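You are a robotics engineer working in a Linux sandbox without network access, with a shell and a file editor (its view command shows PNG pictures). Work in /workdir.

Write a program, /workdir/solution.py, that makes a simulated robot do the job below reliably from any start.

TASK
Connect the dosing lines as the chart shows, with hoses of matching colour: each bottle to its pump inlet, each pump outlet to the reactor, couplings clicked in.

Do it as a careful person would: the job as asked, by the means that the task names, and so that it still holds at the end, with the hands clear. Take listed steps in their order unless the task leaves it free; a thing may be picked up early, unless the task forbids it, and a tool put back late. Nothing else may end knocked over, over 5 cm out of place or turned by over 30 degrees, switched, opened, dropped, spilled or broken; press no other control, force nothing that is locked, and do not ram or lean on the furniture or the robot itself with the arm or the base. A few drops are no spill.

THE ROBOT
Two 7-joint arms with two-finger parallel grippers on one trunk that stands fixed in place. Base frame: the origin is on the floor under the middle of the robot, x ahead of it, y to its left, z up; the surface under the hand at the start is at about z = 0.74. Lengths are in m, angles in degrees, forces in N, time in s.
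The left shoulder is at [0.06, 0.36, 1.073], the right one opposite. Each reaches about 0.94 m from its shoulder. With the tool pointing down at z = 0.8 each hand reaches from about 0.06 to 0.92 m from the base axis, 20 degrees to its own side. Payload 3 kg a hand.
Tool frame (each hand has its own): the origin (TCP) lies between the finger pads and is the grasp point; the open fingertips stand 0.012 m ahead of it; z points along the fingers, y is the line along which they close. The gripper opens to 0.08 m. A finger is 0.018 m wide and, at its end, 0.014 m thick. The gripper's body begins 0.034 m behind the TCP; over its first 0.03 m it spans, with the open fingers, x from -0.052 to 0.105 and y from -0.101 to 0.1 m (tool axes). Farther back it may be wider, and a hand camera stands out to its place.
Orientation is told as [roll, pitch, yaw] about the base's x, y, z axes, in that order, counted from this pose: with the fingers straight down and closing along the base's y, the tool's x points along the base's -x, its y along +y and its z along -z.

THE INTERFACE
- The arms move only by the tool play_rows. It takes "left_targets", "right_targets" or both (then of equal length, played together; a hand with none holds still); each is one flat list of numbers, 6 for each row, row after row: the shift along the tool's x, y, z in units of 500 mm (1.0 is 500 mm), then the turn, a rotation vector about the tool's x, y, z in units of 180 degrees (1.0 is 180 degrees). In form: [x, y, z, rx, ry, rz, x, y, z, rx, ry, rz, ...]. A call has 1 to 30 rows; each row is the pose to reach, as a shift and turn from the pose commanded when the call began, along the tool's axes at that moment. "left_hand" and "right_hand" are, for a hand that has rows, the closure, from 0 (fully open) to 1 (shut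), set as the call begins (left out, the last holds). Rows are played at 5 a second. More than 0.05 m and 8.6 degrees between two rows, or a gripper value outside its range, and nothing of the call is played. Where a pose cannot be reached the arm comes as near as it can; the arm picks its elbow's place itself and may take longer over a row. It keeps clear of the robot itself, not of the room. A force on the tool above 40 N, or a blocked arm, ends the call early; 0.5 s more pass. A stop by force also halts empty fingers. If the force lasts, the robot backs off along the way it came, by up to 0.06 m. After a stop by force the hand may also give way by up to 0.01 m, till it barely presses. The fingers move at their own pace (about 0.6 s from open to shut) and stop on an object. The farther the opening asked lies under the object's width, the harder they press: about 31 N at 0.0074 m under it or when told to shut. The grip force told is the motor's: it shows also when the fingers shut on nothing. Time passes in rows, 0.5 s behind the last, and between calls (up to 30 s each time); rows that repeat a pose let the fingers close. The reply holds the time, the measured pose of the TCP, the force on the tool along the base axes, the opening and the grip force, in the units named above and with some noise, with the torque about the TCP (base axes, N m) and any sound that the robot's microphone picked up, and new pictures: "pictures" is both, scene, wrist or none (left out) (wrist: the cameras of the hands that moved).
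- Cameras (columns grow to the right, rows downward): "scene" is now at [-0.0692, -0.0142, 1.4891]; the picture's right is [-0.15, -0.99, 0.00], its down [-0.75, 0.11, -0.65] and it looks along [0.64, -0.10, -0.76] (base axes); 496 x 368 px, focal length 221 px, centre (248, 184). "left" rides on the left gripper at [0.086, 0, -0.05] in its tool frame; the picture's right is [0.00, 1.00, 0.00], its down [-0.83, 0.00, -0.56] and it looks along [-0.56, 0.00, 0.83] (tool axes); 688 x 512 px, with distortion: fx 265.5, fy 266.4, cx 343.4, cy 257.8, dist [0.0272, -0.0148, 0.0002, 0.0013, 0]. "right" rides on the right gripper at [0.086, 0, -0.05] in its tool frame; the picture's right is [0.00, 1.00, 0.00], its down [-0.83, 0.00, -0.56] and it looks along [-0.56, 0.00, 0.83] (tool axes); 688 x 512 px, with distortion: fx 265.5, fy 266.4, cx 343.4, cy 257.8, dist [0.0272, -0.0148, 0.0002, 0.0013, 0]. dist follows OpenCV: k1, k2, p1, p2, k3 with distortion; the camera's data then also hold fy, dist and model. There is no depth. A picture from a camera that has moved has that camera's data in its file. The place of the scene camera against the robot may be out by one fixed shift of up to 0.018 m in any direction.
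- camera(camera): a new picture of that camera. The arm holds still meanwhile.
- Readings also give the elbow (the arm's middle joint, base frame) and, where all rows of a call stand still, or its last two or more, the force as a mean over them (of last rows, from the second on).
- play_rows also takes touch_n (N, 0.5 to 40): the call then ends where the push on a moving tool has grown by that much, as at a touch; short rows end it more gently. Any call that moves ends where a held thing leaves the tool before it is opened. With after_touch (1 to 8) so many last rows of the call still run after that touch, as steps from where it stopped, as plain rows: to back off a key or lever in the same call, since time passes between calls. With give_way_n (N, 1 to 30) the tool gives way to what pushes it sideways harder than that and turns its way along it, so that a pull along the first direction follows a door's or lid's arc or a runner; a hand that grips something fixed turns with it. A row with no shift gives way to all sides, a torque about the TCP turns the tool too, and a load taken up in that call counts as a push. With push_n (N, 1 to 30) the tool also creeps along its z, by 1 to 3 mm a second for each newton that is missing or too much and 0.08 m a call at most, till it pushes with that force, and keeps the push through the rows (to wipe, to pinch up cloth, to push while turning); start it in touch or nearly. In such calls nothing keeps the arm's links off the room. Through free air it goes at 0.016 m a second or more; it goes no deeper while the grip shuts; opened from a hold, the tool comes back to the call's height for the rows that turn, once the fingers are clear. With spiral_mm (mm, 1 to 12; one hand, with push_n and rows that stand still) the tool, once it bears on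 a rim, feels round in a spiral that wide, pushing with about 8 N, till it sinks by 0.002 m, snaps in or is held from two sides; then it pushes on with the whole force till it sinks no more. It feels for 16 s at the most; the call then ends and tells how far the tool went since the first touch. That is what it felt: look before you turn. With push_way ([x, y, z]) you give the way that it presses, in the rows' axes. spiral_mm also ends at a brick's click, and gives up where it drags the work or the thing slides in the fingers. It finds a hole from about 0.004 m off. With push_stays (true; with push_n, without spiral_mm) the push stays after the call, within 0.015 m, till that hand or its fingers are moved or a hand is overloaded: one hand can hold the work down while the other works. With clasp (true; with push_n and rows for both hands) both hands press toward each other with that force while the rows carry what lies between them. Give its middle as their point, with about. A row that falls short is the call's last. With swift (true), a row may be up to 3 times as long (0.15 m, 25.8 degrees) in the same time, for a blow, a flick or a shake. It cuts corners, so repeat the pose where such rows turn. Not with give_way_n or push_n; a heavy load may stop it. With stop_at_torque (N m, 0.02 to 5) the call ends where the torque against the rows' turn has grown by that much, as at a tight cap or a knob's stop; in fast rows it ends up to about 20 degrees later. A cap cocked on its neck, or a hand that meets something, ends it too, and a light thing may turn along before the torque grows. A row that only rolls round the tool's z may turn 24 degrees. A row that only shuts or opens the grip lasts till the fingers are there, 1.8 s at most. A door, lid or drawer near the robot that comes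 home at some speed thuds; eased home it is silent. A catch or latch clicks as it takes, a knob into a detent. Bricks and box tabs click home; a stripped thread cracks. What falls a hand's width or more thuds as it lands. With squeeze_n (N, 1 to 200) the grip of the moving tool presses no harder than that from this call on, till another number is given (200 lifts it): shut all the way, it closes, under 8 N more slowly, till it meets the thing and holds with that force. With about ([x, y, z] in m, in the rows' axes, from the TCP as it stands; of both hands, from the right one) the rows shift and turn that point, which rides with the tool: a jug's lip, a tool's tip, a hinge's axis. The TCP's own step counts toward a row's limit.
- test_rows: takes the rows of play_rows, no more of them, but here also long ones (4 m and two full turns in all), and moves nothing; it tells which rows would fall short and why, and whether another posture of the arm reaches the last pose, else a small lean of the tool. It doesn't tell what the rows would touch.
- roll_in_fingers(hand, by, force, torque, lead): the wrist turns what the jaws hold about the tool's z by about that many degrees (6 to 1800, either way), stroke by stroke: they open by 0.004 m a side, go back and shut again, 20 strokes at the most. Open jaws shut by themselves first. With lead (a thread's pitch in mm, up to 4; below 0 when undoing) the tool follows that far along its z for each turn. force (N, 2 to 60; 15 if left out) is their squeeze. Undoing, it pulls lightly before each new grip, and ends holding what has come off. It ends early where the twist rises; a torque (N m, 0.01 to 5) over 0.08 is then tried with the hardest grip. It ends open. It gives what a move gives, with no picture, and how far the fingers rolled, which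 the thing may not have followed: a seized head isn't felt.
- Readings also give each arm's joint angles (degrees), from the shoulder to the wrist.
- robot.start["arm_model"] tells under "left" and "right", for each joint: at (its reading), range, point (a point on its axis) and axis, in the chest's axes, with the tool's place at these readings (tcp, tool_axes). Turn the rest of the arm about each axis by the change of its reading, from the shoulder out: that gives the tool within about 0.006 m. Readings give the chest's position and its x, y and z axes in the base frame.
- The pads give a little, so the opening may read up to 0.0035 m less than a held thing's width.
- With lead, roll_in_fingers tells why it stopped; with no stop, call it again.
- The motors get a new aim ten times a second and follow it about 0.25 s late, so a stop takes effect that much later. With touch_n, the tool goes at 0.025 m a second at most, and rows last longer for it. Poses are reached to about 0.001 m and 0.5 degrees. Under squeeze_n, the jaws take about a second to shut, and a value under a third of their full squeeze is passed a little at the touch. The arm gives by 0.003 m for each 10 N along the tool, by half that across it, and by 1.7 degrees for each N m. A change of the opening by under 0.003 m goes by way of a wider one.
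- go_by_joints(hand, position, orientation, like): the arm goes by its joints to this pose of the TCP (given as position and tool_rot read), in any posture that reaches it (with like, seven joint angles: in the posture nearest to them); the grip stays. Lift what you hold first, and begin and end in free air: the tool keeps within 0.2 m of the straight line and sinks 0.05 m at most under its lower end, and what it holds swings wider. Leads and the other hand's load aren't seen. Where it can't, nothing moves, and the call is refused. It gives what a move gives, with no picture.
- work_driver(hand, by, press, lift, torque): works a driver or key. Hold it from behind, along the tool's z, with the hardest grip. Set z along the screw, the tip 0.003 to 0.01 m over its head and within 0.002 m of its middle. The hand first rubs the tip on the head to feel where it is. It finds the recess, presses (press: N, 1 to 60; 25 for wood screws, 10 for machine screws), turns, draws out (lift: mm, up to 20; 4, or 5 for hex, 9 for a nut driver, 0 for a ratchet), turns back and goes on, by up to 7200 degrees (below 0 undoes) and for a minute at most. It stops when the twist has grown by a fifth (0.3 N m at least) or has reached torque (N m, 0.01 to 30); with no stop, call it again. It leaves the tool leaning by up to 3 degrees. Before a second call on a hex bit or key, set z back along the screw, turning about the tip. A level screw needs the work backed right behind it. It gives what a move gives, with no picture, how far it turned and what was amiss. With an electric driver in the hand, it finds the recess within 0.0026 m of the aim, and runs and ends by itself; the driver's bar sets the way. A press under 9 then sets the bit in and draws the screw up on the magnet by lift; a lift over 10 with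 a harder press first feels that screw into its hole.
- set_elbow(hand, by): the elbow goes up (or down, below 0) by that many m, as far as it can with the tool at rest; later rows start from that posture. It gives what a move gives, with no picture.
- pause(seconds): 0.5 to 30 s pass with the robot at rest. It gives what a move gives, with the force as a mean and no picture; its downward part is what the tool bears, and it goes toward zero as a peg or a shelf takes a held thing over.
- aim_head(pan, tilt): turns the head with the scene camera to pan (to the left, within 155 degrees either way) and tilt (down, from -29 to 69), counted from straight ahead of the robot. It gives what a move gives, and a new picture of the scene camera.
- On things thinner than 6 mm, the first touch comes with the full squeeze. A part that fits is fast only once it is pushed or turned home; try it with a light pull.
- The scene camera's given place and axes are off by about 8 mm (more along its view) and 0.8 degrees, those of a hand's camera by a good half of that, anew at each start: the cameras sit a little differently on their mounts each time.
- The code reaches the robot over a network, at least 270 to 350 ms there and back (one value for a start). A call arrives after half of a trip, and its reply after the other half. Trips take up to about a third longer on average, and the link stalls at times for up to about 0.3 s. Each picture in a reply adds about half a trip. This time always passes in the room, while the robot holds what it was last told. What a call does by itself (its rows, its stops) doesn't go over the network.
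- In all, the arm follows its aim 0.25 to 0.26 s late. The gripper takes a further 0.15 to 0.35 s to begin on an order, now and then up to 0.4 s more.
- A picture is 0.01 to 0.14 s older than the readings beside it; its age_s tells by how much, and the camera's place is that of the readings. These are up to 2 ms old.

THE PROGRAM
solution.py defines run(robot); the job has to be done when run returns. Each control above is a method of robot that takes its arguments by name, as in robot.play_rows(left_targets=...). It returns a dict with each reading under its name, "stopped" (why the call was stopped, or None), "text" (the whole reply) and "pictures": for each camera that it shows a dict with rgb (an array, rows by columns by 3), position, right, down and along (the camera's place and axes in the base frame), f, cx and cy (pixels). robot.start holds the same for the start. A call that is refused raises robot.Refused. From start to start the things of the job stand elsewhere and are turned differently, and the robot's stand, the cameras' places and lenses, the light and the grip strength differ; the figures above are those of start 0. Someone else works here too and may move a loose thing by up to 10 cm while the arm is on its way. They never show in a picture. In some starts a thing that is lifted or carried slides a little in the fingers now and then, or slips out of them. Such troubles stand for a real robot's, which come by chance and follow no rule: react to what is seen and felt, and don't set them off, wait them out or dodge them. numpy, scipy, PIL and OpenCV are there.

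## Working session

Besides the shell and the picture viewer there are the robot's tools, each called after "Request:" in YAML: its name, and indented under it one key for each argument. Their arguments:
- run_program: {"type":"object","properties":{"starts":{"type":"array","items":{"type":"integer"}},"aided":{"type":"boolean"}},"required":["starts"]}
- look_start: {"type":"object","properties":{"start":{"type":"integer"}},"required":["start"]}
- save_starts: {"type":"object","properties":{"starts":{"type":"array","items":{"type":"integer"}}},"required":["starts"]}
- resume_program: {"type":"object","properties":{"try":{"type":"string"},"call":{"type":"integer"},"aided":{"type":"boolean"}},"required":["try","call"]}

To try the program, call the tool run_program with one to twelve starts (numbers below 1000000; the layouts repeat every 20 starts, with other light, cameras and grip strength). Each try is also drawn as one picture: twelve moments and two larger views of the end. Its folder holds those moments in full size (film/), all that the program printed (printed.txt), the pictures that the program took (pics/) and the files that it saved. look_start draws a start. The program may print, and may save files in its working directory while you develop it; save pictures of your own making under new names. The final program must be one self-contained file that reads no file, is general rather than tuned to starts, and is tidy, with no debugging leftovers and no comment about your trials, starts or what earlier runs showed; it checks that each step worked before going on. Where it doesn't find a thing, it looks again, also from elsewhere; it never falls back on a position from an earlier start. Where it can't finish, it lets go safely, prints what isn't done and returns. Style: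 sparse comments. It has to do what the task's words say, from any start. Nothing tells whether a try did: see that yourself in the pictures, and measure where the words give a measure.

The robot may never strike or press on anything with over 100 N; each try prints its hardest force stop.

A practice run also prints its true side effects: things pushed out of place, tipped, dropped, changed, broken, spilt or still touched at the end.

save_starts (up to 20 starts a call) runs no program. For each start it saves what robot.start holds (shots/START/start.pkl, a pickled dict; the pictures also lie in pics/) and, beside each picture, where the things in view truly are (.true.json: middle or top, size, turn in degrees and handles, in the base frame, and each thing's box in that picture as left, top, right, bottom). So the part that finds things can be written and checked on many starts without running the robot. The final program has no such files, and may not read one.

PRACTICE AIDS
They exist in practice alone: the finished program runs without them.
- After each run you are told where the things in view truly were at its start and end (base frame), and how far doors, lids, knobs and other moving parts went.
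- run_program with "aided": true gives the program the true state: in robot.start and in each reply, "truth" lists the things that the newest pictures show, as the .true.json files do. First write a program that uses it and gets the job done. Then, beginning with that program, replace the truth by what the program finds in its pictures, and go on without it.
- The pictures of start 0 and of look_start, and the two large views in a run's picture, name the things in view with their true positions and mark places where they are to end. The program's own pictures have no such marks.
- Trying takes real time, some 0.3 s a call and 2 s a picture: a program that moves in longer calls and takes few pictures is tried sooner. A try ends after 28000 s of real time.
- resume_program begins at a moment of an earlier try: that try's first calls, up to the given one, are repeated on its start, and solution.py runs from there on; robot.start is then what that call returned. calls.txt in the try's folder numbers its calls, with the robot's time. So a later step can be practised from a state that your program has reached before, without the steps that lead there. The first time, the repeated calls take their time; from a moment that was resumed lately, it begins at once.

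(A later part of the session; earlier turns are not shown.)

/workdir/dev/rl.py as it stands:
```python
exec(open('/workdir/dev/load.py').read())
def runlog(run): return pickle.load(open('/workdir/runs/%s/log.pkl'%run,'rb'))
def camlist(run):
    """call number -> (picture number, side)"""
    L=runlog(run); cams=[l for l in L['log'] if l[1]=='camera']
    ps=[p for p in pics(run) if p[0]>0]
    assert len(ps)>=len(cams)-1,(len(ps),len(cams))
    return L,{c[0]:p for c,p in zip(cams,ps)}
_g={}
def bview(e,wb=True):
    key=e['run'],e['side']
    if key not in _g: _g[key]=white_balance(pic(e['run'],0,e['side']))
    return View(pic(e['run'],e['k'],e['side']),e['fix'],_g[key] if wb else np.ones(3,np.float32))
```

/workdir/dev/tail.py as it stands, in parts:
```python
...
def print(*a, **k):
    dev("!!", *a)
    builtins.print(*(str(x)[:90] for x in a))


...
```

```bash
cd /workdir && sed -n 560,1100p solution.py
```

```text
        for low, high in (((-0.095, -0.22, -0.2), (0.12, 0.2, 0.17)), ((0.12, -0.36, -0.2), (0.6, 0.36, 0.17))):
            t = (self.centre + np.array([low, high])[:, None] - eye) / (points - eye + 1e-12)
            hidden |= np.maximum(t.min(0).max(1), 0) < np.minimum(t.max(0).min(1), 1)
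        return hidden


UPRIGHT = np.array([14, -35, -15, 140, -10, 75, -85])
ASLANT = np.array([67, -12, -20, 142, 68, 18, -85])
SURVEY = ((110, 15, 0.27), (180, 0, 0.25), (230, -10, 0.25), (270, -50, 0.22))
SECOND_SURVEY = ((160, 25, 0.25), (135, -5, 0.22), (205, -25, 0.22))
LOOKOUTS = ((0, 0.3, -15), (0, 0.22, 0), (0.12, 0.42, -15))
FREE = 1.13
HALF_OPEN = 0.6

# arc: from the tube's end to the grip, below 0 on the coupling; skew: the hand's turn against the hose;
# twist: its turn between the grip and the hand-over.
Pick = namedtuple("Pick", "side arc lean skew grip twist")


def picks_on(hose, side, arc, lean, skew):
    """A grip on a lying hose, once for each way in which the hand can turn to it."""
    k = round((COUPLING + arc) / 0.005)
    if k + 4 >= len(hose):
        return []
    way = hose[max(k - 4, 0)] - hose[k + 4]
    azimuth = np.degrees(np.arctan2(way[1], way[0])) + skew
    grip = hose[k - 1:k + 2].mean(0) + 0.007 * Z, axes(azimuth, lean)
    twist = (azimuth - mirrored(side, 85)) % 360
    return [Pick(side, arc, lean, skew, grip, t) for t in (twist, twist - 360) if abs(t) < 260]


class Job:
    """Azimuths are given as for the left hand and mirrored for the right one."""

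    def __init__(self, robot):
        self.body = Body(robot)
        self.rig = None
        self.held = {}
        self.azimuth = {}
        self.unfit = set()
        self.failed = []

    def holding(self, side):
        gap = self.body.gap(side) if self.body.now[side + "_grasp_force"] > 3 else 0
        return "tube" if 0.0025 < gap < 0.008 else "coupling" if 0.0125 < gap < 0.018 else None

    def ready(self, side):
        """Whether a hand holds a coupling in the grip that plugs it in."""
        return side in self.held and self.holding(side) == "coupling"

    def tried(self, action, *arguments, **options):
        """Runs a step whose failure can be lived with."""
        try:
            action(*arguments, **options)
            return True
        except Trouble as trouble:
            print(trouble)
            return False

    def rise(self, sides, height=FREE):
        poses = {side: self.body.pose(side) for side in sides}
        paths = {side: [shifted(pose, (height - pose[0][2]) * Z)] for side, pose in poses.items() if pose[0][2] < height - 0.02}
        if paths:
            self.tried(self.body.move, paths)

    def go(self, side, pose, like):
        """Brings an empty hand to a pose above the work."""
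        self.rise([side], FREE - 0.02)
        for detour in ([], [(shifted(pose, 0.1 * Z), like)], [(shifted(self.aside(side), 0.05 * Z), UPRIGHT)]):
            if all(self.tried(self.body.swing, side, *stop) for stop in detour + [(pose, like)]):
                return
        self.body.move({side: [pose]})

    def aside(self, side, y=0.0):
        """A pose that keeps this hand away from the other one's work at y."""
        return np.array([0.45, SIGN[side] * max(0.35, SIGN[side] * y + 0.4), FREE + 0.02]), axes(mirrored(side, 90), 0)

    # Finding the ports

    def survey(self):
        sights = []

        def note(side, view):
            sights.append((side, view, find_bores(view)))

        def spots():
            found = []
            for _, view, bores in sights:
                for colour, pixel in bores:
                    point = view.on_level(pixel, SURFACE + PORT_HEIGHT)[0]
                    if all(c != colour or np.linalg.norm(p - point) > 0.04 for c, p in found):
                        found.append((colour, point))
            return np.array([point for _, point in found])

        for side in SIDES:
            note(side, self.body.view(side, self.body.robot.start))
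        for x, y in ((0.55, 0), (0.7, 0), (0.55, 0.25), (0.55, -0.25), (0.7, 0.25), (0.7, -0.25)):
            if len(spots()) < 4:
                side = "left" if y >= 0 else "right"
                self.go(OTHER[side], self.aside(OTHER[side], y), UPRIGHT)
                self.tried(self.body.move, {side: [view_pose(np.array([x, y, SURFACE + PORT_HEIGHT]), 180, 0, 0.33)]})
                note(side, self.body.look(side))
        if len(spots()) < 4:
            raise Trouble("no ports found")

        for views in (SURVEY, SECOND_SURVEY):
            for side in SIDES:
                self.go(OTHER[side], self.aside(OTHER[side], np.median(spots()[:, 1]) - 0.05 * SIGN[side]), UPRIGHT)
                for azimuth, lean, distance in views:
                    pose = view_pose(np.median(spots(), axis=0), mirrored(side, azimuth), lean, distance)
                    self.tried(self.body.move, {side: [pose]}, step=0.04, settle=3)
                    note(side, self.body.look(side))
            ports, fix = adjust(sights, self.body.fix)
            if all(sum(c == colour for c, _ in ports) == 4 for colour in COLOURS):
                self.body.fix, self.rig = fix, Rig(ports)
                return
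        raise Trouble(f"only {len(ports)} ports could be told apart")

    # Lifting a hose

    def meeting(self, taker):
        """Where a coupling should hang for this hand to take it."""
        return np.array([np.clip(self.rig.centre[0] - 0.19, 0.40, 0.48), -0.05 * SIGN[taker], 1.05])

    def showing(self, giver, arc=0.06):
        """The pose in which a hand that holds the tube lets the far coupling hang at the meeting place."""
        return self.meeting(OTHER[giver]) + [0.007, 0.075 * SIGN[giver], TUBE - arc], axes(mirrored(giver, 85), 0)

    def look_round(self, ahead, out, lean):
        """Takes the hands to their own sides, first the one that is farthest across, and looks from there."""
        for side in sorted(SIDES, key=lambda side: SIGN[side] * self.body.pose(side)[0][1]):
            place = np.array([max(0.38, self.rig.centre[0] - 0.19) + ahead, self.rig.centre[1] + out * SIGN[side], FREE])
            self.tried(self.go, side, (place, axes(mirrored(side, 90), lean)), UPRIGHT)
        return [self.body.look(side) for side in SIDES]

    def pick_paths(self, pick):
        """The way down to where the tube is seen again, and the way up from the grip."""
        grip, shown = pick.grip, self.showing(pick.side, pick.arc)
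        inward = (shown[0] - grip[0]) * [0.5, 1, 0]
        inward[1] = np.clip(inward[1], -0.08, 0.08)
        hover = shifted(grip, max(pick.arc - 0.06, 0) * unit(grip[1][:, 0] * [1, 1, 0]) - 0.12 * grip[1][:, 2])
        clear = shifted(grip, 0.31 * Z + inward)
        turning = clear[0] + (shown[0] - clear[0]) * [0.5, 0.5, 0.8], turn(Z, pick.twist / 2) @ shown[1]
        return [shifted(grip, 0.36 * Z + 1.3 * inward), hover], [shifted(grip, 0.1 * Z), clear, turning, shown]

    def room(self, pick):
        down, up = self.pick_paths(pick)
        obstacles = np.vstack([self.rig.hard(), self.rig.soft()])
        return min(clearance(pose, obstacles).min() for pose in (down[1], pick.grip, up[0]))

    def choose_pick(self, line, views):
        """The easiest grip on a hose of this colour that the arm can make, and the posture to begin it in."""
        hoses = [hose for view in views for hose in find_hoses(view, line.colour, self.rig)]
        others = cKDTree(np.vstack([self.rig.centre] + [hose for view in views for colour in COLOURS if colour != line.colour
                                                        for hose in find_hoses(view, colour, self.rig)]))

        def cost(pick):
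            place = pick.grip[0]
            reach = np.linalg.norm(place[:2] - self.body.arms[pick.side].points[0, :2])
            failed = [(np.linalg.norm(f.grip[0] - place), f.side == pick.side) for f in self.failed]
            return (abs(pick.twist) / 40 + abs(pick.arc - 0.06) * 40 + abs(pick.lean) / 12 + abs(pick.skew) / 6
                    + max(reach - 0.45, 0) * 8 + 0.3 * (pick.side != line.inner) + 8 * (others.query(place)[0] < 0.032)
                    + sum(4 * (apart < 0.06 and same) + 4 * (apart < 0.015) for apart, same in failed))

        ways = list(product(SIDES, (0.06, 0.045, 0.08, 0.1, 0.03, -0.02), (0, 15, -15), (0, 45, -45)))
        ranked = [(cost(pick) + 4 * (len(hose) < 60), pick) for hose in hoses for way in ways for pick in picks_on(hose, *way)]
        for _, pick in sorted(ranked, key=lambda r: r[0]):
            if self.room(pick) > 0.012:
                arm, (down, up) = self.body.arms[pick.side], self.pick_paths(pick)
                usual = arm.follow(arm.toward(UPRIGHT[None], up[-1], 15)[0], up[:0:-1] + down[:1])[0][0]
                posture, margin = arm.best_start(usual, down + [pick.grip] + up)
                if margin > 4:
                    return pick, posture
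        return None

    def pick(self, line):
        self.held.clear()
        for lookout in LOOKOUTS:
            choice = self.choose_pick(line, self.look_round(*lookout))
            if choice:
                self.failed.append(choice[0])
                self.lift(line, *choice)
                return
        raise Trouble("no hose found that can be gripped")

    def lift(self, line, planned, posture):
        body, side = self.body, planned.side
        down, _ = self.pick_paths(planned)
        away = self.aside(OTHER[side], planned.grip[0][1])
        if SIGN[side] * (body.pose(OTHER[side])[0][1] - away[0][1]) > 0.05:
            self.go(OTHER[side], away, UPRIGHT)
        self.go(side, down[0], posture)
        body.move({side: down[1:]}, settle=2, **{side + "_hand": 0.35 if planned.skew else 0.65})

        again = [pick for hose in find_hoses(body.look(side), line.colour, self.rig) for pick in picks_on(hose, *planned[:4])
                 if np.linalg.norm(pick.grip[0] - planned.grip[0]) < 0.05 and abs(pick.twist - planned.twist) < 20]
        pick = next((pick for pick in again if self.room(pick) > 0.006), None)
        if not pick:
            raise Trouble("the hose does not lie where it was seen")
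        body.move({side: [shifted(pick.grip, 0.03 * Z), shifted(pick.grip, 0.014 * Z)]}, step=0.015, settle=1)
        descent = between(body.pose(side), shifted(pick.grip, -0.01 * Z), 30)
        body.call("play_rows", **{side + "_targets": body.rows(side, descent)}, touch_n=3)
        body.move({side: [shifted(body.pose(side), 0.0012 * Z)]})
        body.grip(side, 1.0, squeeze_n=15)
        if self.holding(side) != ("tube" if pick.arc > 0 else "coupling"):
            body.grip(side, HALF_OPEN)
            raise Trouble("the fingers missed the hose")
        body.move({side: self.pick_paths(pick)[1]})

    # Taking the couplings

    def carrying(self, side, point, azimuth):
        """The pose that holds this hand's coupling upright with its shoulder at the point."""
        if side not in self.held:
            return hold_pose(point, mirrored(side, azimuth))
        shoulder, slant = self.held[side]
        frame = axes(mirrored(side, azimuth), min(slant, 45.5))
        return point - frame @ shoulder, frame

    def raised(self, giver):
        return self.carrying(giver, self.meeting(OTHER[giver]) + [0, 0.08 * SIGN[giver], 0.235], 100)

    def sight(self, side, colour, guess, reach):
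        for _ in range(2):
            coupling, quality = find_coupling(self.body.look(side), colour, guess, reach)
            if quality > 0.45:
                return coupling
        raise Trouble("the hanging coupling is not seen")

    def seat(self, side, coupling):
        """A coupling's shoulder in the tool's axes and its slant to the fingers."""
        place, frame = self.body.pose(side)
        axis = coupling[1][:, 2] @ frame
        return (coupling[0] - place) @ frame * [1, 0, 1], np.degrees(np.arctan2(axis[0], axis[2]))

    def measure(self, side, colour):
        """Looks where the coupling sits in the fingers and tells whether it was seen."""
        if self.holding(side) != "coupling":
            raise Trouble(f"the {side} hand has lost its coupling")
        view, (place, frame) = self.body.look(side), self.body.pose(side)
        shoulder, slant = self.held[side]
        guess = place + frame @ shoulder, frame @ turn(Y, slant)

        def fit(slid, shift, tilt):
            found, agreement = fit_coupling(view, colour, (guess[0] + slid * guess[1][:, 2], guess[1]), shift, tilt)
            between_pads = np.linalg.norm(np.cross(found[0] - place, found[1][:, 2])) < 0.018
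            return found, agreement * between_pads

        coupling, quality = fit(0, 0.004, 2)
        if quality < 0.45:
            wider = [fit(slid, 0.006, 8) for slid in (0, 0.007, -0.007)]
            coupling, quality = max(wider + [(coupling, quality + 0.05)], key=lambda f: f[1])
        if quality < 0.28:
            return False
        seen = self.seat(side, coupling)
        depth, _, slid = (seen[0] - shoulder) @ turn(Y, slant)
        # Small changes in depth and slant are partly noise.
        trust = 0.6 if abs(depth) < 0.003 and abs(seen[1] - slant) < 5 else 1
        self.held[side] = shoulder + turn(Y, slant) @ [trust * depth, 0, slid], slant + trust * (seen[1] - slant)
        return True

    def check_hold(self, line, side):
        seen = self.measure(side, line.colour) or self.measure(side, line.colour)
        shoulder, slant = self.held[side]
        room = clearance(self.entry(line, side)[2], self.rig.hard()).min()
        if not (seen and room > 0.0005 and 0.017 < shoulder @ turn(Y, slant)[:, 2] < 0.034 and 35 < slant < 52):
            self.unfit.add(side)
            raise Trouble(f"the coupling has slid in the {side} hand")

    def let_go(self, side):
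        """Opens a hand and draws it off the hose."""
        self.body.grip(side, 0.4)
        self.held.pop(side, None)
        self.body.move({side: [shifted(self.body.pose(side), [0, 0.1 * SIGN[side], 0.05])]})

    def approach(self, side):
        """Two poses on the way to the meeting place."""
        grip, out = hold_pose(self.meeting(side), mirrored(side, 105)), heading(mirrored(side, 105))
        return [shifted(grip, 0.19 * out + 0.06 * Z), shifted(grip, 0.1 * out)]

    def search(self, side, colour):
        """The coupling that hangs near the meeting place; a hose that shows none is put down."""
        far, near = self.approach(side)
        for pose in (near, far, shifted(far, 0.08 * Z)):
            self.body.move({side: [pose]}, settle=3, **{side + "_hand": 0.4})
            with suppress(Trouble):
                return self.sight(side, colour, (self.meeting(side), HANGING), 0.13)
        self.put_down()
        raise Trouble("no coupling hangs where it should")

    def hand_over(self, line):
        giver = max(SIDES, key=lambda side: (self.ready(side), bool(self.holding(side))))
        taker, first = OTHER[giver], not self.ready(giver)
        if not self.holding(giver):
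            raise Trouble("the hose has slipped out of the fingers")
        if self.holding(taker):
            self.let_go(taker)
        self.held.pop(taker, None)
        if not first:
            self.rise([giver], 1.2)
            self.body.move({giver: [self.raised(giver)]})
        self.take(taker, line.colour, [self.raised(taker)] * first + self.route(line, taker) + self.entry(line, taker))

    def take(self, side, colour, later):
        """Grips the hanging coupling in a posture that suits the later path."""
        body, giver = self.body, OTHER[side]
        place, out = self.meeting(side), heading(mirrored(side, 105))
        far, near = self.approach(side)

        def begin(frame):
            path = [far, near, self.taking(side, (place, frame))] + later
            self.go(side, far, body.arms[side].best_start(ASLANT, path)[0])

        begin(HANGING)
        coupling = self.search(side, colour)
        if off_plumb(coupling) > 12:
            body.move({side: [far]})
            begin(coupling[1])
            coupling = self.search(side, colour)
        if np.linalg.norm(coupling[0] - place) > 0.025:
            body.move({giver: [shifted(body.pose(giver), place - coupling[0])], side: [near]}, step=0.02, settle=10)
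            coupling = self.sight(side, colour, (place, coupling[1]), 0.05)
        for distance, reach in ((0.04, 0.03), (0, 0.015)):
            body.move({side: [shifted(self.taking(side, coupling), distance * out)]}, step=0.015, settle=2)
            coupling = self.sight(side, colour, coupling, reach)
        if steps(body.pose(side), self.taking(side, coupling), 0.002, 10) > 1:
            body.move({side: [self.taking(side, coupling)]}, step=0.005, settle=1)
        self.held[side] = self.seat(side, plumbed(coupling))
        body.grip(side, 1.0, squeeze_n=200)
        if not (self.ready(side) and self.measure(side, colour)):
            self.let_go(side)
            raise Trouble("the fingers missed the coupling")

    def taking(self, side, coupling):
        shoulder, frame = plumbed(coupling)
        return hold_pose(shoulder, mirrored(side, 105), frame[:, 2])

    # Plugging in

    def route(self, line, side):
        """The poses by which a hand brings its coupling near its port; the pump's hand comes low from the side."""
        azimuth = self.azimuth[side]
        pump, across = line.ports[line.inner], SIGN[line.outer]
        front = np.array([self.rig.centre[0] - 0.14, across * max(across * pump[1] + 0.05, 0), 1.0])
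        low = np.array([self.rig.centre[0] - 0.12, pump[1] + across * 0.05, pump[2] + 0.057])
        out = heading(mirrored(side, azimuth))
        if side == line.inner:
            stops = (front, 95), (low, 105), (pump + 0.045 * Z + 0.035 * out, azimuth)
        else:
            beside = 0.15 * across * Y
            stops = ((front + beside + 0.05 * Z, 100), (low + beside + 0.12 * Z, 100),
                     (line.ports[side] + 0.13 * Z + 0.04 * out, azimuth))
        return [self.carrying(side, *stop) for stop in stops]

    def entry(self, line, side):
        """Near the port, over it, in it, and two poses on the way out."""
        azimuth = self.azimuth[side]
        out = heading(mirrored(side, azimuth))
        offsets = (0.045, 0.02), (0.02, 0), (0, 0), (0.02, 0.015), (0.05, 0.05)
        return [self.carrying(side, line.ports[side] + up * Z + back * out, azimuth) for up, back in offsets]

    def choose_azimuths(self, line):
        hard, soft = self.rig.hard(), self.rig.soft()

        def score(side, azimuth, usual):
            self.azimuth[side] = azimuth
            entry = self.entry(line, side)
            room = min(clearance(pose, hard).min() for pose in entry)
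            pressed = np.clip(0.008 - clearance(entry[2], soft), 0, 0.02).sum()
            path = [self.carrying(side, self.meeting(side), 105)] + self.route(line, side) + entry
            margin = self.body.arms[side].best_start(ASLANT, path)[1]
            return 6000 * min(room - 0.004, 0) + min(margin, 10) - 40 * pressed - 0.03 * abs(azimuth - usual)

        self.azimuth = {line.inner: max(range(120, 170, 5), key=lambda a: score(line.inner, a, 140)),
                        line.outer: max(range(55, 120, 10), key=lambda a: score(line.outer, a, 95))}

    def carry(self, line):
        self.body.move({side: self.route(line, side)[:2] for side in SIDES}, step=0.025, settle=1)
        for side in SIDES:
            self.check_hold(line, side)
        self.body.move({side: self.route(line, side)[2:] for side in SIDES}, step=0.025)

    def push_in(self, line, side):
        """Pushes the coupling down until it is heard to click at the right depth."""
        body = self.body
        over, seated = self.entry(line, side)[1:3]
        body.move({side: [over]}, step=0.012, settle=3)
        free, clicks = body.load(side), body.clicks

        def entered():
            off = body.pose(side)[0] - seated[0]
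            return off[2] < 0.008 and np.linalg.norm(off[:2]) < 0.007

        def press(force, **options):
            down = -Z @ body.pose(side)[1]
            body.call("play_rows", **{side + "_targets": [0.0] * 30}, push_n=force, push_way=down.tolist(), **options)
            return body.clicks > clicks and body.pose(side)[0][2] < seated[0][2] + 0.005

        def regrip():
            """A coupling that went in aslant jams, and straightens when the fingers let it."""
            for closure in (HALF_OPEN, 1.0):
                body.grip(side, closure)
            return self.ready(side)

        def clicked(spiral):
            return (press(18, spiral_mm=spiral) or entered() and press(22, spiral_mm=1)
                    or entered() and regrip() and press(22, spiral_mm=1))

        if not clicked(5):
            place, frame = body.pose(side)
            self.tried(body.move, {side: [(np.r_[place[:2], over[0][2]], frame)]}, step=0.005, settle=4)
            if body.load(side) < free + 0.9:
                raise Trouble("no click")
            # The bottles stand loose: one that comes up with the coupling is set down at once.
            if not clicked(1):
                print(f"The {line} holds fast, but no click was heard.")
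        press(18)

    def plug(self, line, side):
        for _ in range(3):
            self.tried(self.body.move, {side: [self.entry(line, side)[0]]}, step=0.025, settle=1)
            self.check_hold(line, side)
            if self.tried(self.push_in, line, side):
                line.plugged.add(side)
                self.leave(line, side)
                return
        self.unfit.add(side)
        raise Trouble("the coupling does not click in")

    def leave(self, line, side):
        """Opens a hand at its port and takes it up and away."""
        body = self.body
        self.tried(body.grip, side, HALF_OPEN)
        way_out = [pose for pose in self.entry(line, side)[3:] if pose[0][2] > body.pose(side)[0][2]]
        self.held.pop(side, None)
        if way_out:
            self.tried(body.move, {side: way_out}, step=0.022)
        arm, q, out = body.arms[side], body.joints(side), heading(mirrored(side, self.azimuth[side]))
        ways = [arm.stiff_path(q, 0.21 * Z + back * out + 0.04 * SIGN[side] * Y, give)
                for back in (0.04, 0) for give in (0.3, 0, 0.6)]
        self.tried(body.move, {side: max(ways, key=lambda way: min(arm.follow(q, way)[1][0], 12))[1:]}, step=0.035)

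    # Starting over

    def unplug(self, line):
        """Takes the pump's end out again, to get hold of the hose."""
        body, side = self.body, line.inner
        self.go(line.outer, self.aside(line.outer, self.rig.centre[1]), UPRIGHT)
        self.held.clear()
        path = self.approach(side) + self.route(line, side) + self.entry(line, side)[:1:-1]
        self.go(side, path[0], body.arms[side].best_start(ASLANT, path)[0])
        try:
            body.move({side: path[1:-2]}, step=0.025, **{side + "_hand": HALF_OPEN})
            body.move({side: path[-2:]}, step=0.01, settle=2)
            self.held[side] = self.seat(side, (line.ports[side], HANGING))
            body.grip(side, 1.0, squeeze_n=200)
            if self.holding(side) != "coupling":
                raise Trouble("the fingers missed the plugged coupling")
            body.move({side: [shifted(body.pose(side), 0.03 * Z)]}, step=0.003)
        except Trouble:
            self.leave(line, side)
            raise
        line.plugged.clear()
        self.back_out(line, [side])

    def back_out(self, line, sides):
        """Brings hands back from the rig by the way they came."""
        paths = {}
        for side in sides:
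            stops, place = self.route(line, side), self.body.pose(side)[0]
            paths[side] = stops[np.argmin([np.linalg.norm(stop[0] - place) for stop in stops])::-1]
        self.tried(self.body.move, paths, step=0.025)

    def put_down(self):
        """Lays a hose that is still held on the table and opens the hands."""
        body = self.body
        holders = [side for side in SIDES if self.holding(side)]
        for side in holders[1:]:
            self.tried(self.let_go, side)
        for side in holders[:1]:
            self.tried(self.go, OTHER[side], self.aside(OTHER[side]), UPRIGHT)
            self.rise([side], 1.2)
            x, frame = self.meeting(side)[0], body.pose(side)[1]
            path = [(np.array([x, self.rig.centre[1] + SIGN[side] * y, self.rig.table + z]), frame)
                    for y, z in ((0.1, 0.35), (0.27, 0.17), (0.38, 0.06))]
            self.tried(body.move, {side: path}, step=0.02)
        for side in SIDES:
            self.tried(body.grip, side, HALF_OPEN)
        self.held.clear()
        self.rise(SIDES)

    # The whole job

    def work(self, line):
        if line.plugged:
            self.unplug(line)
        if not any(map(self.holding, SIDES)):
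            self.pick(line)
        while not all(map(self.ready, SIDES)):
            self.hand_over(line)
        self.unfit.clear()
        try:
            self.carry(line)
            self.plug(line, line.inner)
            self.plug(line, line.outer)
        except Trouble:
            if line.plugged:
                self.leave(line, line.outer)
            else:
                self.back_out(line, SIDES)
                if all(map(self.ready, SIDES)):
                    self.let_go(self.unfit.pop() if self.unfit else line.inner)
            raise

    def connect(self, line):
        self.choose_azimuths(line)
        self.failed.clear()
        if not any(self.tried(self.work, line) for _ in range(8)):
            self.put_down()

    def inspect(self):
        """Takes the hands clear and looks whether a port that should be plugged shows its bore."""
        for view in self.look_round(*LOOKOUTS[0]):
            for (colour, pixel), line, side in product(find_bores(view), self.rig.lines, SIDES):
                if colour == line.colour and np.linalg.norm(view.project(line.ports[side])[0] - pixel) < 3:
                    line.plugged.discard(side)

    def run(self):
        if not self.tried(self.survey):
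            print("Not done: no line is connected.")
            return
        for line in self.rig.lines:
            self.connect(line)
        self.tried(self.inspect)
        for line in self.rig.lines:
            if len(line.plugged) < 2:
                print(f"Not done: the {line}.")


def run(robot):
    Job(robot).run()
```

```bash
cd /workdir; ls runs | tail -5; ls runs/$(ls runs | tail -1)
```

```text
028_start511
028_start613
028_start715
028_start816
028_start917
calls.txt
film
film.png
pics
printed.txt
solution.py
```

```bash
cd /workdir && cat dev/tail.py; cat dev/ends.py; cat dev/t53.py; ls dev | head -150
```

```text
# ---- development only
import builtins, copy, glob, pickle, sys, time
_out = open("dev.txt", "w", buffering=1)


def dev(*a, **k):
    builtins.print(*a, file=_out)


def print(*a, **k):
    dev("!!", *a)
    builtins.print(*(str(x)[:90] for x in a))


np.set_printoptions(linewidth=250, suppress=True, precision=4)
_call, _n, _log, _job = Body.call, [0], [], []


def _logged(self, control, **a):
    who = [f.f_code.co_name for f in (sys._getframe(k) for k in range(1, 6)) if f.f_code.co_name not in ("move", "tried", "<listcomp>", "wrapped", "_logged", "swing", "grip", "faulty", "<genexpr>")][:2]
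    r = _call(self, control, **a)
    _n[0] += 1
    sides = [s for s in SIDES if s + "_targets" in a or s in (a.get("hand"), a.get("camera"))]
    stop = (r.get("stopped") or "")
    for k, v in (("it sank and bears again", "SANK"), ("changed by as much as was asked", "TOUCH")):
        stop = v if k in stop else stop
    if control not in ("camera", "test_rows"):
        dev("  #%d %.1f %s%s" % (_n[0], self.now["clock"], "/".join(who[::-1]), "~" * (control == "go_by_joints")), " ".join("%s %s q%s F%s g%.4f" % (s[0], np.round(self.now[s + "_position"], 3), np.round(self.joints(s)).astype(int), np.round(self.now[s + "_contact_force"]).astype(int), self.gap(s)) for s in sides),
              r.get("heard") or "", stop[:250], [v for k, v in r.items() if "since the first" in k] or "", flush=True)
    if control == "test_rows" and "short" in r["text"]:
        dev("  #%d test" % _n[0], sides, r["text"][:300].replace("\n", " "))
    j = _job[0]
    state = dict(held=dict(j.held), azimuth=dict(j.azimuth), unfit=set(j.unfit), plugged=j.rig and [set(l.plugged) for l in j.rig.lines])
    _log.append((_n[0], control, who, {k: v for k, v in self.now.items() if k not in ("pictures", "arm_model", "text")}, state))
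    return r


Body.call = _logged


def _true(job, colour, shoulder, axis):
    k = [t for t in job.body.now.get("truth", []) if t["name"] == colour + " coupling"]
    if not k:
        return ""
    t = min(k, key=lambda t: np.linalg.norm(np.array(t["centre"]) - shoulder))
    return "err %s true tilt %s" % (((shoulder - 0.006 * axis - t["centre"]) * 1000).round(1), t.get("tilt"))


def _wrap(cls, name, after):
    f = getattr(cls, name)

    def wrapped(self, *a, **k):
        r = f(self, *a, **k)
        after(self, r, *a)
        return r
    setattr(cls, name, wrapped)


def _measured(j, r, side, colour):
    p, A = j.body.pose(side)
    sh, sl = j.held[side]
    dev("    held #%d" % _n[0], side, "s %.4f out %.4f slant %.1f" % (sh @ turn(Y, sl)[:, 2], -sh @ turn(Y, sl)[:, 0], sl), _true(j, colour, p + A @ sh, A @ turn(Y, sl)[:, 2]), "q", np.round([q for q, _ in _q[-4:]], 2),
          "seen", [("%.4f %.1f" % (-x[0] @ turn(Y, sl)[:, 0], x[1])) for x in [j.seat(side, max(_q, key=lambda q: q[0])[1])]][0])
    del _q[:]


_q, _fit = [], fit_coupling


def fit_coupling(*a):
    r = _fit(*a)
    _q.append((r[1], r[0]))
    return r


def _sighted(j, r, side, colour, *a):
    dev("    sight #%d" % _n[0], r[0], "tilt %.1f" % np.degrees(np.arccos(-r[1][2, 2])), _true(j, colour, r[0], r[1][:, 2]), "q %.2f" % max(q for q, _ in _q))
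    del _q[:]


_wrap(Job, "measure", _measured)
_wrap(Job, "sight", _sighted)
_wrap(Job, "survey", lambda j, r: dev("RIG", j.rig.centre, *[(1000 * j.body.fix[s]).round(1) for s in SIDES]))
_wrap(Job, "choose_azimuths", lambda j, r, line: dev("LINE", line, j.azimuth, "wall", time.strftime("%H:%M:%S")))
_wrap(Job, "choose_pick", lambda j, r, line, views: dev("    pick #%d" % _n[0], [(h[0][:2].round(3).tolist(), len(h)) for v in views for h in find_hoses(v, line.colour, j.rig)], r and (r[0].side, r[0].grip[0], r[0].arc, r[0].lean, r[0].skew, round(r[0].twist), r[1].round())))
_wrap(Arm, "best_start", lambda j, r, *a: sys._getframe(2).f_code.co_name in ("begin", "unplug") and dev("    posture", r[0].round(), round(r[1])))


def _resumed(robot):
    now = dict(robot.start)
    saved = pickle.load(open("/workdir/runs/%s/log.pkl" % RESUME[0], "rb"))
    hits = [l for l in saved["log"] if l[0] == RESUME[1]]
    _log.extend(l for l in saved["log"] if l[0] <= RESUME[1])
    dev("RESUMED", RESUME, hits[0][3]["left_position"], now["left_position"], hits[0][3]["right_position"], now["right_position"])
    robot.start = saved["start"]
    job = Job(robot)
    job.body.now.update(now)
    job.body.fix, job.rig = saved["fix"], Rig(saved["ports"])
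    state = hits[0][4]
    job.held, job.azimuth, job.unfit = state["held"], state["azimuth"], state["unfit"]
    for line, plugged in zip(job.rig.lines, state["plugged"]):
        line.plugged = plugged
    _n[0] = hits[0][0]
    return job


def run(robot):
    dev("wall", time.strftime("%H:%M:%S"))
    fresh = robot.start["clock"] == 0
    job = Job(robot) if fresh else _resumed(robot)
    _job.append(job)
    try:
        (globals().get("fresh_run", Job.run) if fresh else resumed_run)(job)
    finally:
        dev("wall", time.strftime("%H:%M:%S"))
        start = dict(robot.start, pictures={s: {"position": robot.start["pictures"][s]["position"]} for s in SIDES})
        pickle.dump(dict(start=start, fix=job.body.fix, ports=job.rig and [(l.colour, p) for l in job.rig.lines for p in l.ports.values()], log=_log), open("log.pkl", "wb"))
exec(open('/workdir/dev/rl.py').read())
import sys
from PIL import ImageDraw
runs=[d.split('/')[-1] for d in sorted(glob.glob('/workdir/runs/%s_start*'%sys.argv[1]),key=lambda d:int(d.split('start')[1]))]
W,H=250,250; sheet=Image.new('RGB',(W*6,H*-(-len(runs)//3)))
for i,run in enumerate(runs):
    x=lay[int(run.split('start')[1])%20][0]
    last={s:k for k,s in pics(run) if s in SIDES}
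    for m,side in enumerate(SIDES):
        p=pic(run,last[side],side); v=View(p,np.zeros(9),np.ones(3,np.float32))
        c=v.project(np.array([x[0],x[1]+0.09*SIGN[side],0.87]))[0]
        im=Image.fromarray(p['rgb']).crop((int(c[0])-85,int(c[1])-85,int(c[0])+85,int(c[1])+85)).resize((W,H),Image.LANCZOS)
        ImageDraw.Draw(im).text((3,3),run[9:]+' '+side,fill=(255,0,255)); sheet.paste(im,((i%3*2+m)*W,i//3*H))
sheet.save('/workdir/dev/a.png')
exec(open('/workdir/dev/rl.py').read())
import collections
R=[]
for d in sorted(glob.glob('/workdir/runs/02[567]_start*')):
    run=d.split('/')[-1]; L=runlog(run); log=L['log']; j=fakejob(0); j.rig=Rig(L['ports'])
    for i,(n,control,who,now,state) in enumerate(log[:-1]):
        if 'press' in who and 'leave' in log[i+1][2] and 'press' in log[i-1][2]:
            prev=log[i-1][3]; s=min(SIDES,key=lambda s:now[s+'_position'][2]); p=np.array(prev[s+'_position'])
            line=min(j.rig.lines,key=lambda l:np.linalg.norm(l.ports[s]-p)); j.held,j.azimuth=state['held'],state['azimuth']
            z=[t['centre'][2] for t in prev['truth'] if 'coupling' in t['name'] and np.linalg.norm(np.array(t['centre'])-p)<0.03][:1]
            bottle=s==line.outer=='left'
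            if z: R.append((round(1000*(z[0]-0.859))-bottle,1000*(p[2]-j.entry(line,s)[2][0][2]),1000*(now[s+'_position'][2]-p[2]),s==line.inner,np.linalg.norm(now[s+'_contact_force'])))
R=np.array(R)
for k in np.unique(R[:,0]):
    r=R[R[:,0]==k]; print('coupling %d mm high: n=%d hand above seat'%(k,len(r)),np.percentile(r[:,1],[0,5,50,95,100]).round(1),'follow-up travel',np.percentile(r[:,2],[0,5,50]).round(1),'pump',int(r[:,3].sum()))
print('end force',np.percentile(R[:,4],[0,5,50,95,100]).round(1))
a.png
b.png
bench.py
bench019.pkl
bench021.pkl
bench022.pkl
bench2.py
build.sh
c.png
cal0.pkl
cfit.py
conv16.py
e1.py
e10.py
e11.py
e12.py
e2.py
e3.py
e4.py
e5.py
e6.py
e7.py
e8.py
e9.py
ends.py
kin.py
last.sh
layouts.pkl
lib.py
load.py
mkbench.py
mont.py
rl.py
scenes0.png
scenes1.png
show.py
sol021.py
sol023.py
sol028.py
t1.py
t10.py
t11.py
t12.py
t13.py
t14.py
t15.py
t16.py
t17.py
t18.py
t19.py
t2.py
t20.py
t21.py
t22.py
t23.py
t24.py
t25.py
t26.py
t27.py
t3.py
t30.py
t31.py
t32.py
t33.py
t34.py
t35.py
t36.py
t37.py
t4.py
t40.py
t41.py
t42.py
t43.py
t44.py
t45.py
t46.py
t47.py
t48.py
t49.py
t5.py
t50.py
t51.py
t52.py
t53.py
t6.py
t7.py
t8.py
t9.py
tail.py
tilt50.pkl
tri0.py
vis.py
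x
x1.py
x2.py
x3.py
x4.py
x5.py
```

```bash
cd /workdir && head -c 1500 runs/028_start203/calls.txt; echo; wc -l runs/028_start*/calls.txt; cat runs/028_start203/printed.txt; cat runs/028_start917/printed.txt; grep -il stop runs/028_start*/calls.txt
```

```text
1 1.2 s play_rows
2 5.4 s go_by_joints
3 9.1 s play_rows
4 9.5 s camera
5 13.4 s play_rows
6 13.8 s camera
7 17.2 s play_rows
8 17.6 s camera
9 21.3 s play_rows
10 21.7 s camera
11 23.8 s play_rows
12 28.8 s go_by_joints
13 32.2 s play_rows
14 32.7 s camera
15 36.6 s play_rows
16 37.0 s camera
17 40.3 s play_rows
18 40.8 s camera
19 44.3 s play_rows
20 44.8 s camera
21 47.7 s play_rows
22 52.1 s go_by_joints
23 53.8 s go_by_joints
24 54.2 s camera
25 54.8 s camera
26 56.7 s go_by_joints
27 58.1 s go_by_joints
28 61.2 s play_rows
29 61.6 s camera
30 64.6 s play_rows
31 69.1 s play_rows
32 70.2 s play_rows
33 73.1 s play_rows
34 78.4 s play_rows
35 80.4 s go_by_joints
36 82.6 s play_rows
37 83.0 s camera
38 85.7 s play_rows
39 86.1 s camera
40 88.3 s play_rows
41 88.7 s camera
42 91.3 s play_rows
43 91.8 s camera
44 94.2 s play_rows
45 95.9 s play_rows
46 97.8 s play_rows
47 100.4 s play_rows
48 103.2 s go_by_joints
49 105.6 s play_rows
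50 106.2 s camera
51 108.8 s play_rows
52 109.1 s camera
53 111.4 s play_rows
54 111.8 s camera
55 114.5 s play_rows
56 114.9 s camera
57 119.2 s play_rows
58 119.7 s camera
59 120.5 s camera
60 123.3 s play_rows
61 124.6 s play_rows
62 125.0 s camera
63 127.4 s play_rows
64 132.2 s play_rows
65 133.8 s play_rows
66 135.9 s play_rows
67 137.8 s play_rows
68 140.8 s play_rows
69 142.8 s play_rows
70 143.2 s camera
71 145.6 s play_rows
72 156.7 s play_rows
73 160.3 s play_rows
74 162.2 s play_rows
75 164.5 s play_rows
76 166.4 s play_rows
77 168.9
  366 runs/028_start101/calls.txt
  360 runs/028_start1018/calls.txt
  366 runs/028_start1119/calls.txt
  361 runs/028_start1200/calls.txt
  363 runs/028_start203/calls.txt
  370 runs/028_start304/calls.txt
  368 runs/028_start407/calls.txt
  362 runs/028_start511/calls.txt
  366 runs/028_start613/calls.txt
  365 runs/028_start715/calls.txt
  363 runs/028_start816/calls.txt
  362 runs/028_start917/calls.txt
 4372 total
```

View /workdir/start0/pics/000_scene.png

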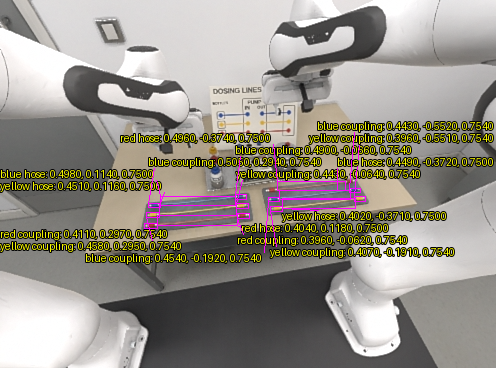

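```bash
cd /workdir && cat > dev/t54.py <<'EOF'
import glob,sys,numpy as np
for d in sorted(glob.glob('/workdir/runs/028_start*'),key=lambda d:int(d.split('start')[1])):
    rows=[l.split() for l in open(d+'/calls.txt') if l.strip()]
    t=np.array([float(r[1]) for r in rows]); c=[r[3][0] for r in rows]; dt=np.diff(t,prepend=0)
    s=''.join(c)
    import re
    touches=[m.start()+3 for m in re.finditer('pcppppp+g',s)]
    print(d.split('start')[1],'touch',[(k+1,dt[k].round(1)) for k in touches])
    out=[]
    for m in re.finditer('pcppppp+',s):
        if m.start()+3 in touches: continue
        out.append('%d:'%(m.start()+4)+'/'.join('%.1f'%x for x in dt[m.start()+3:m.end()-3]))
    print('   press',' '.join(out))
EOF
python3 dev/t54.py; grep -h "force on the tool\|40 N\|above" runs/02[1-7]_start*/dev.txt | cut -c1-260 | head -30
```

```text
101 touch [(30, np.float64(4.8)), (72, np.float64(5.3)), (86, np.float64(4.0)), (131, np.float64(5.1)), (145, np.float64(4.3)), (188, np.float64(19.6)), (202, np.float64(4.6)), (245, np.float64(19.0)), (259, np.float64(4.6)), (301, np.float64(7.0)), (315, np.float64(4.9)), (358, np.float64(4.8))]
   press 64:8.9/1.9/2.5 123:4.0/1.8/2.5 180:3.8/2.0/2.4 237:3.7/1.9/2.4 293:4.4/1.9/2.6 350:5.4/1.8/2.5
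203 touch [(31, np.float64(4.5)), (72, np.float64(11.1)), (87, np.float64(4.9)), (131, np.float64(8.3)), (145, np.float64(4.7)), (187, np.float64(11.3)), (201, np.float64(4.6)), (244, np.float64(5.1)), (257, np.float64(4.9)), (298, np.float64(11.5)), (313, np.float64(4.9)), (355, np.float64(5.0))]
   press 64:4.8/1.6/2.1 123:3.9/1.8/2.8 179:4.3/1.9/2.9 236:4.9/2.0/3.0 290:4.6/2.0/3.1 347:5.7/1.9/2.5
304 touch [(30, np.float64(4.6)), (72, np.float64(4.4)), (86, np.float64(4.0)), (133, np.float64(13.4)), (147, np.float64(4.6)), (190, np.float64(4.2)), (204, np.float64(4.3)), (248, np.float64(4.5)), (262, np.float64(4.6)), (304, np.float64(12.6)), (318, np.float64(4.5)), (362, np.float64(4.5))]
   press 64:4.8/1.8/2.2 125:3.7/1.8/2.4 182:11.8/1.8/2.8 240:4.7/1.8/3.2 296:5.9/1.7/2.4 353:3.9/9.5/1.8/2.8
407 touch [(30, np.float64(4.2)), (72, np.float64(18.9)), (86, np.float64(4.2)), (132, np.float64(6.1)), (145, np.float64(4.6)), (187, np.float64(6.3)), (201, np.float64(4.3)), (246, np.float64(4.3)), (260, np.float64(4.5)), (303, np.float64(4.2)), (317, np.float64(4.7)), (360, np.float64(4.9))]
   press 64:8.4/2.0/2.6 124:4.1/1.9/2.5 179:4.8/1.9/2.5 238:4.8/2.0/3.2 295:5.4/1.9/2.3 352:3.8/1.9/3.0
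511 touch [(30, np.float64(4.5)), (74, np.float64(5.8)), (88, np.float64(4.5)), (130, np.float64(4.3)), (144, np.float64(4.8)), (186, np.float64(5.4)), (200, np.float64(4.4)), (244, np.float64(7.5)), (257, np.float64(4.3)), (298, np.float64(6.2)), (312, np.float64(4.6)), (354, np.float64(4.5))]
   press 66:4.7/1.9/2.5 122:4.8/1.8/2.5 178:5.0/1.8/2.5 236:5.1/1.8/2.5 290:4.3/1.9/2.4 346:10.8/1.9/2.4
613 touch [(30, np.float64(4.5)), (72, np.float64(5.1)), (86, np.float64(4.1)), (129, np.float64(5.9)), (143, np.float64(4.7)), (186, np.float64(4.8)), (200, np.float64(4.5)), (244, np.float64(11.2)), (258, np.float64(4.1)), (302, np.float64(4.2)), (316, np.float64(4.7)), (358, np.float64(5.2))]
   press 63:18.5/7.2/1.8/2.3 121:4.8/1.8/2.5 178:4.2/1.8/2.4 236:5.1/1.9/2.4 294:4.8/1.8/2.4 350:5.1/1.9/2.4
715 touch [(31, np.float64(4.2)), (73, np.float64(5.4)), (86, np.float64(4.4)), (128, np.float64(5.0)), (141, np.float64(4.4)), (183, np.float64(4.5)), (197, np.float64(4.7)), (244, np.float64(5.0)), (258, np.float64(3.8)), (300, np.float64(4.8)), (314, np.float64(5.2)), (357, np.float64(7.0))]
   press 65:8.5/1.8/2.5 120:4.7/1.8/2.4 175:4.0/1.9/2.4 232:9.7/17.2/2.3/2.1/3.4/1.8/2.4 292:4.7/1.8/2.5 349:5.7/1.7/2.5
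816 touch [(30, np.float64(4.7)), (73, np.float64(5.2)), (86, np.float64(4.5)), (128, np.float64(5.3)), (141, np.float64(4.7)), (183, np.float64(17.9)), (197, np.float64(4.6)), (241, np.float64(12.3)), (255, np.float64(4.3)), (298, np.float64(17.7)), (312, np.float64(5.0)), (355, np.float64(4.9))]
   press 65:4.2/1.8/2.5 120:7.4/1.9/2.8 174:11.3/11.5/1.8/2.5 233:3.6/1.8/2.5 290:5.1/1.8/2.3 347:3.8/1.8/2.3
917 touch [(31, np.float64(4.4)), (75, np.float64(5.1)), (88, np.float64(4.5)), (130, np.float64(4.3)), (144, np.float64(4.5)), (187, np.float64(4.4)), (200, np.float64(4.4)), (242, np.float64(5.1)), (256, np.float64(4.5)), (299, np.float64(4.8)), (312, np.float64(4.5)), (354, np.float64(4.4))]
   press 67:16.8/1.9/2.9 122:10.3/1.5/1.8 179:4.7/1.9/2.7 234:4.7/1.8/2.5 291:5.6/1.9/2.4 346:4.7/1.9/2.9
1018 touch [(30, np.float64(4.7)), (72, np.float64(5.4)), (85, np.float64(4.4)), (127, np.float64(13.4)), (141, np.float64(4.5)), (183, np.float64(4.5)), (197, np.float64(4.4)), (240, np.float64(16.9)), (253, np.float64(4.9)), (295, np.float64(15.3)), (309, np.float64(4.5)), (352, np.float64(3.8))]
   press 64:4.7/2.0/2.5 119:7.9/1.9/2.4 175:4.7/1.9/2.5 232:4.1/1.9/2.6 287:4.2/1.9/2.7 344:4.8/1.9/2.5
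1119 touch [(30, np.float64(4.5)), (73, np.float64(9.2)), (87, np.float64(3.8)), (130, np.float64(4.5)), (144, np.float64(4.4)), (187, np.float64(5.3)), (201, np.float64(4.1)), (246, np.float64(4.5)), (259, np.float64(4.5)), (301, np.float64(5.0)), (315, np.float64(4.9)), (358, np.float64(5.8))]
   press 65:4.7/1.9/2.9 122:4.1/1.9/2.9 179:5.1/1.9/2.4 238:4.9/1.9/3.0 293:5.4/1.9/2.3 350:4.8/1.8/2.4
1200 touch [(31, np.float64(4.7)), (73, np.float64(18.4)), (86, np.float64(4.7)), (128, np.float64(5.6)), (142, np.float64(4.5)), (185, np.float64(4.5)), (198, np.float64(4.7)), (240, np.float64(4.2)), (254, np.float64(4.5)), (297, np.float64(18.6)), (311, np.float64(4.6)), (353, np.float64(5.0))]
   press 65:4.9/1.9/2.5 120:4.5/1.9/2.4 177:4.8/1.9/2.7 232:4.8/2.0/2.5 289:5.1/2.0/2.5 345:4.5/1.9/2.9
  #202 418.8 push_in/press r [0.58  0.056 0.862] q[ 54  42  -3  96 117 -20 -88] F[-3  1  5] g0.0148  stopped in row 5 (right hand): the force on the tool passed its limit at 40 N (the readings are from after the stop); the commanded pose is now the measured on
  #602 1134.8 pick/grip_tube r [ 0.408 -0.317  0.768] q[ 11  16  -2 162  11   2 -88] F[0 0 0] g0.0308  stopped in row 10 (right hand): the force on the tool passed its limit at 40 N (the readings are from after the stop); the commanded pose is now the measured
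!! stopped in row 10 (right hand): the force on the tool passed its limit at 40 N (the readings are from after the stop); the commanded pose is now the measured one
  #132 263.5 push_in/press l [ 0.593 -0.074  0.876] q[ 75  47 -29  96 126  -9 -88] F[-2  2  1] g0.0144  stopped in row 5 (left hand): the force on the tool passed its limit at 40 N (the readings are from after the stop); the commanded pose is now the measured 
```

```bash
cd /workdir && python3 dev/t53.py; cat > solution.py <<'EOF'
def run(robot):
    s = robot.start
    print(s["clock"], s.get("stopped"), s.get("heard"))
    print({k: s[k] for k in s if k.endswith("_position") or k.endswith("contact_force")})
EOF
```

```text
coupling 0 mm high: n=233 hand above seat [-3.7 -1.  -0.2  0.5  0.9] follow-up travel [-2.5 -0.4 -0.2] pump 124
coupling 1 mm high: n=15 hand above seat [-2.1 -1.4 -0.2  1.2  1.2] follow-up travel [-1.6 -1.4 -0.3] pump 6
coupling 3 mm high: n=1 hand above seat [1.6 1.6 1.6 1.6 1.6] follow-up travel [-1.8 -1.8 -1.8] pump 0
coupling 5 mm high: n=1 hand above seat [5.2 5.2 5.2 5.2 5.2] follow-up travel [-0.8 -0.8 -0.8] pump 0
end force [ 3.2 16.4 18.  19.8 21. ]
```

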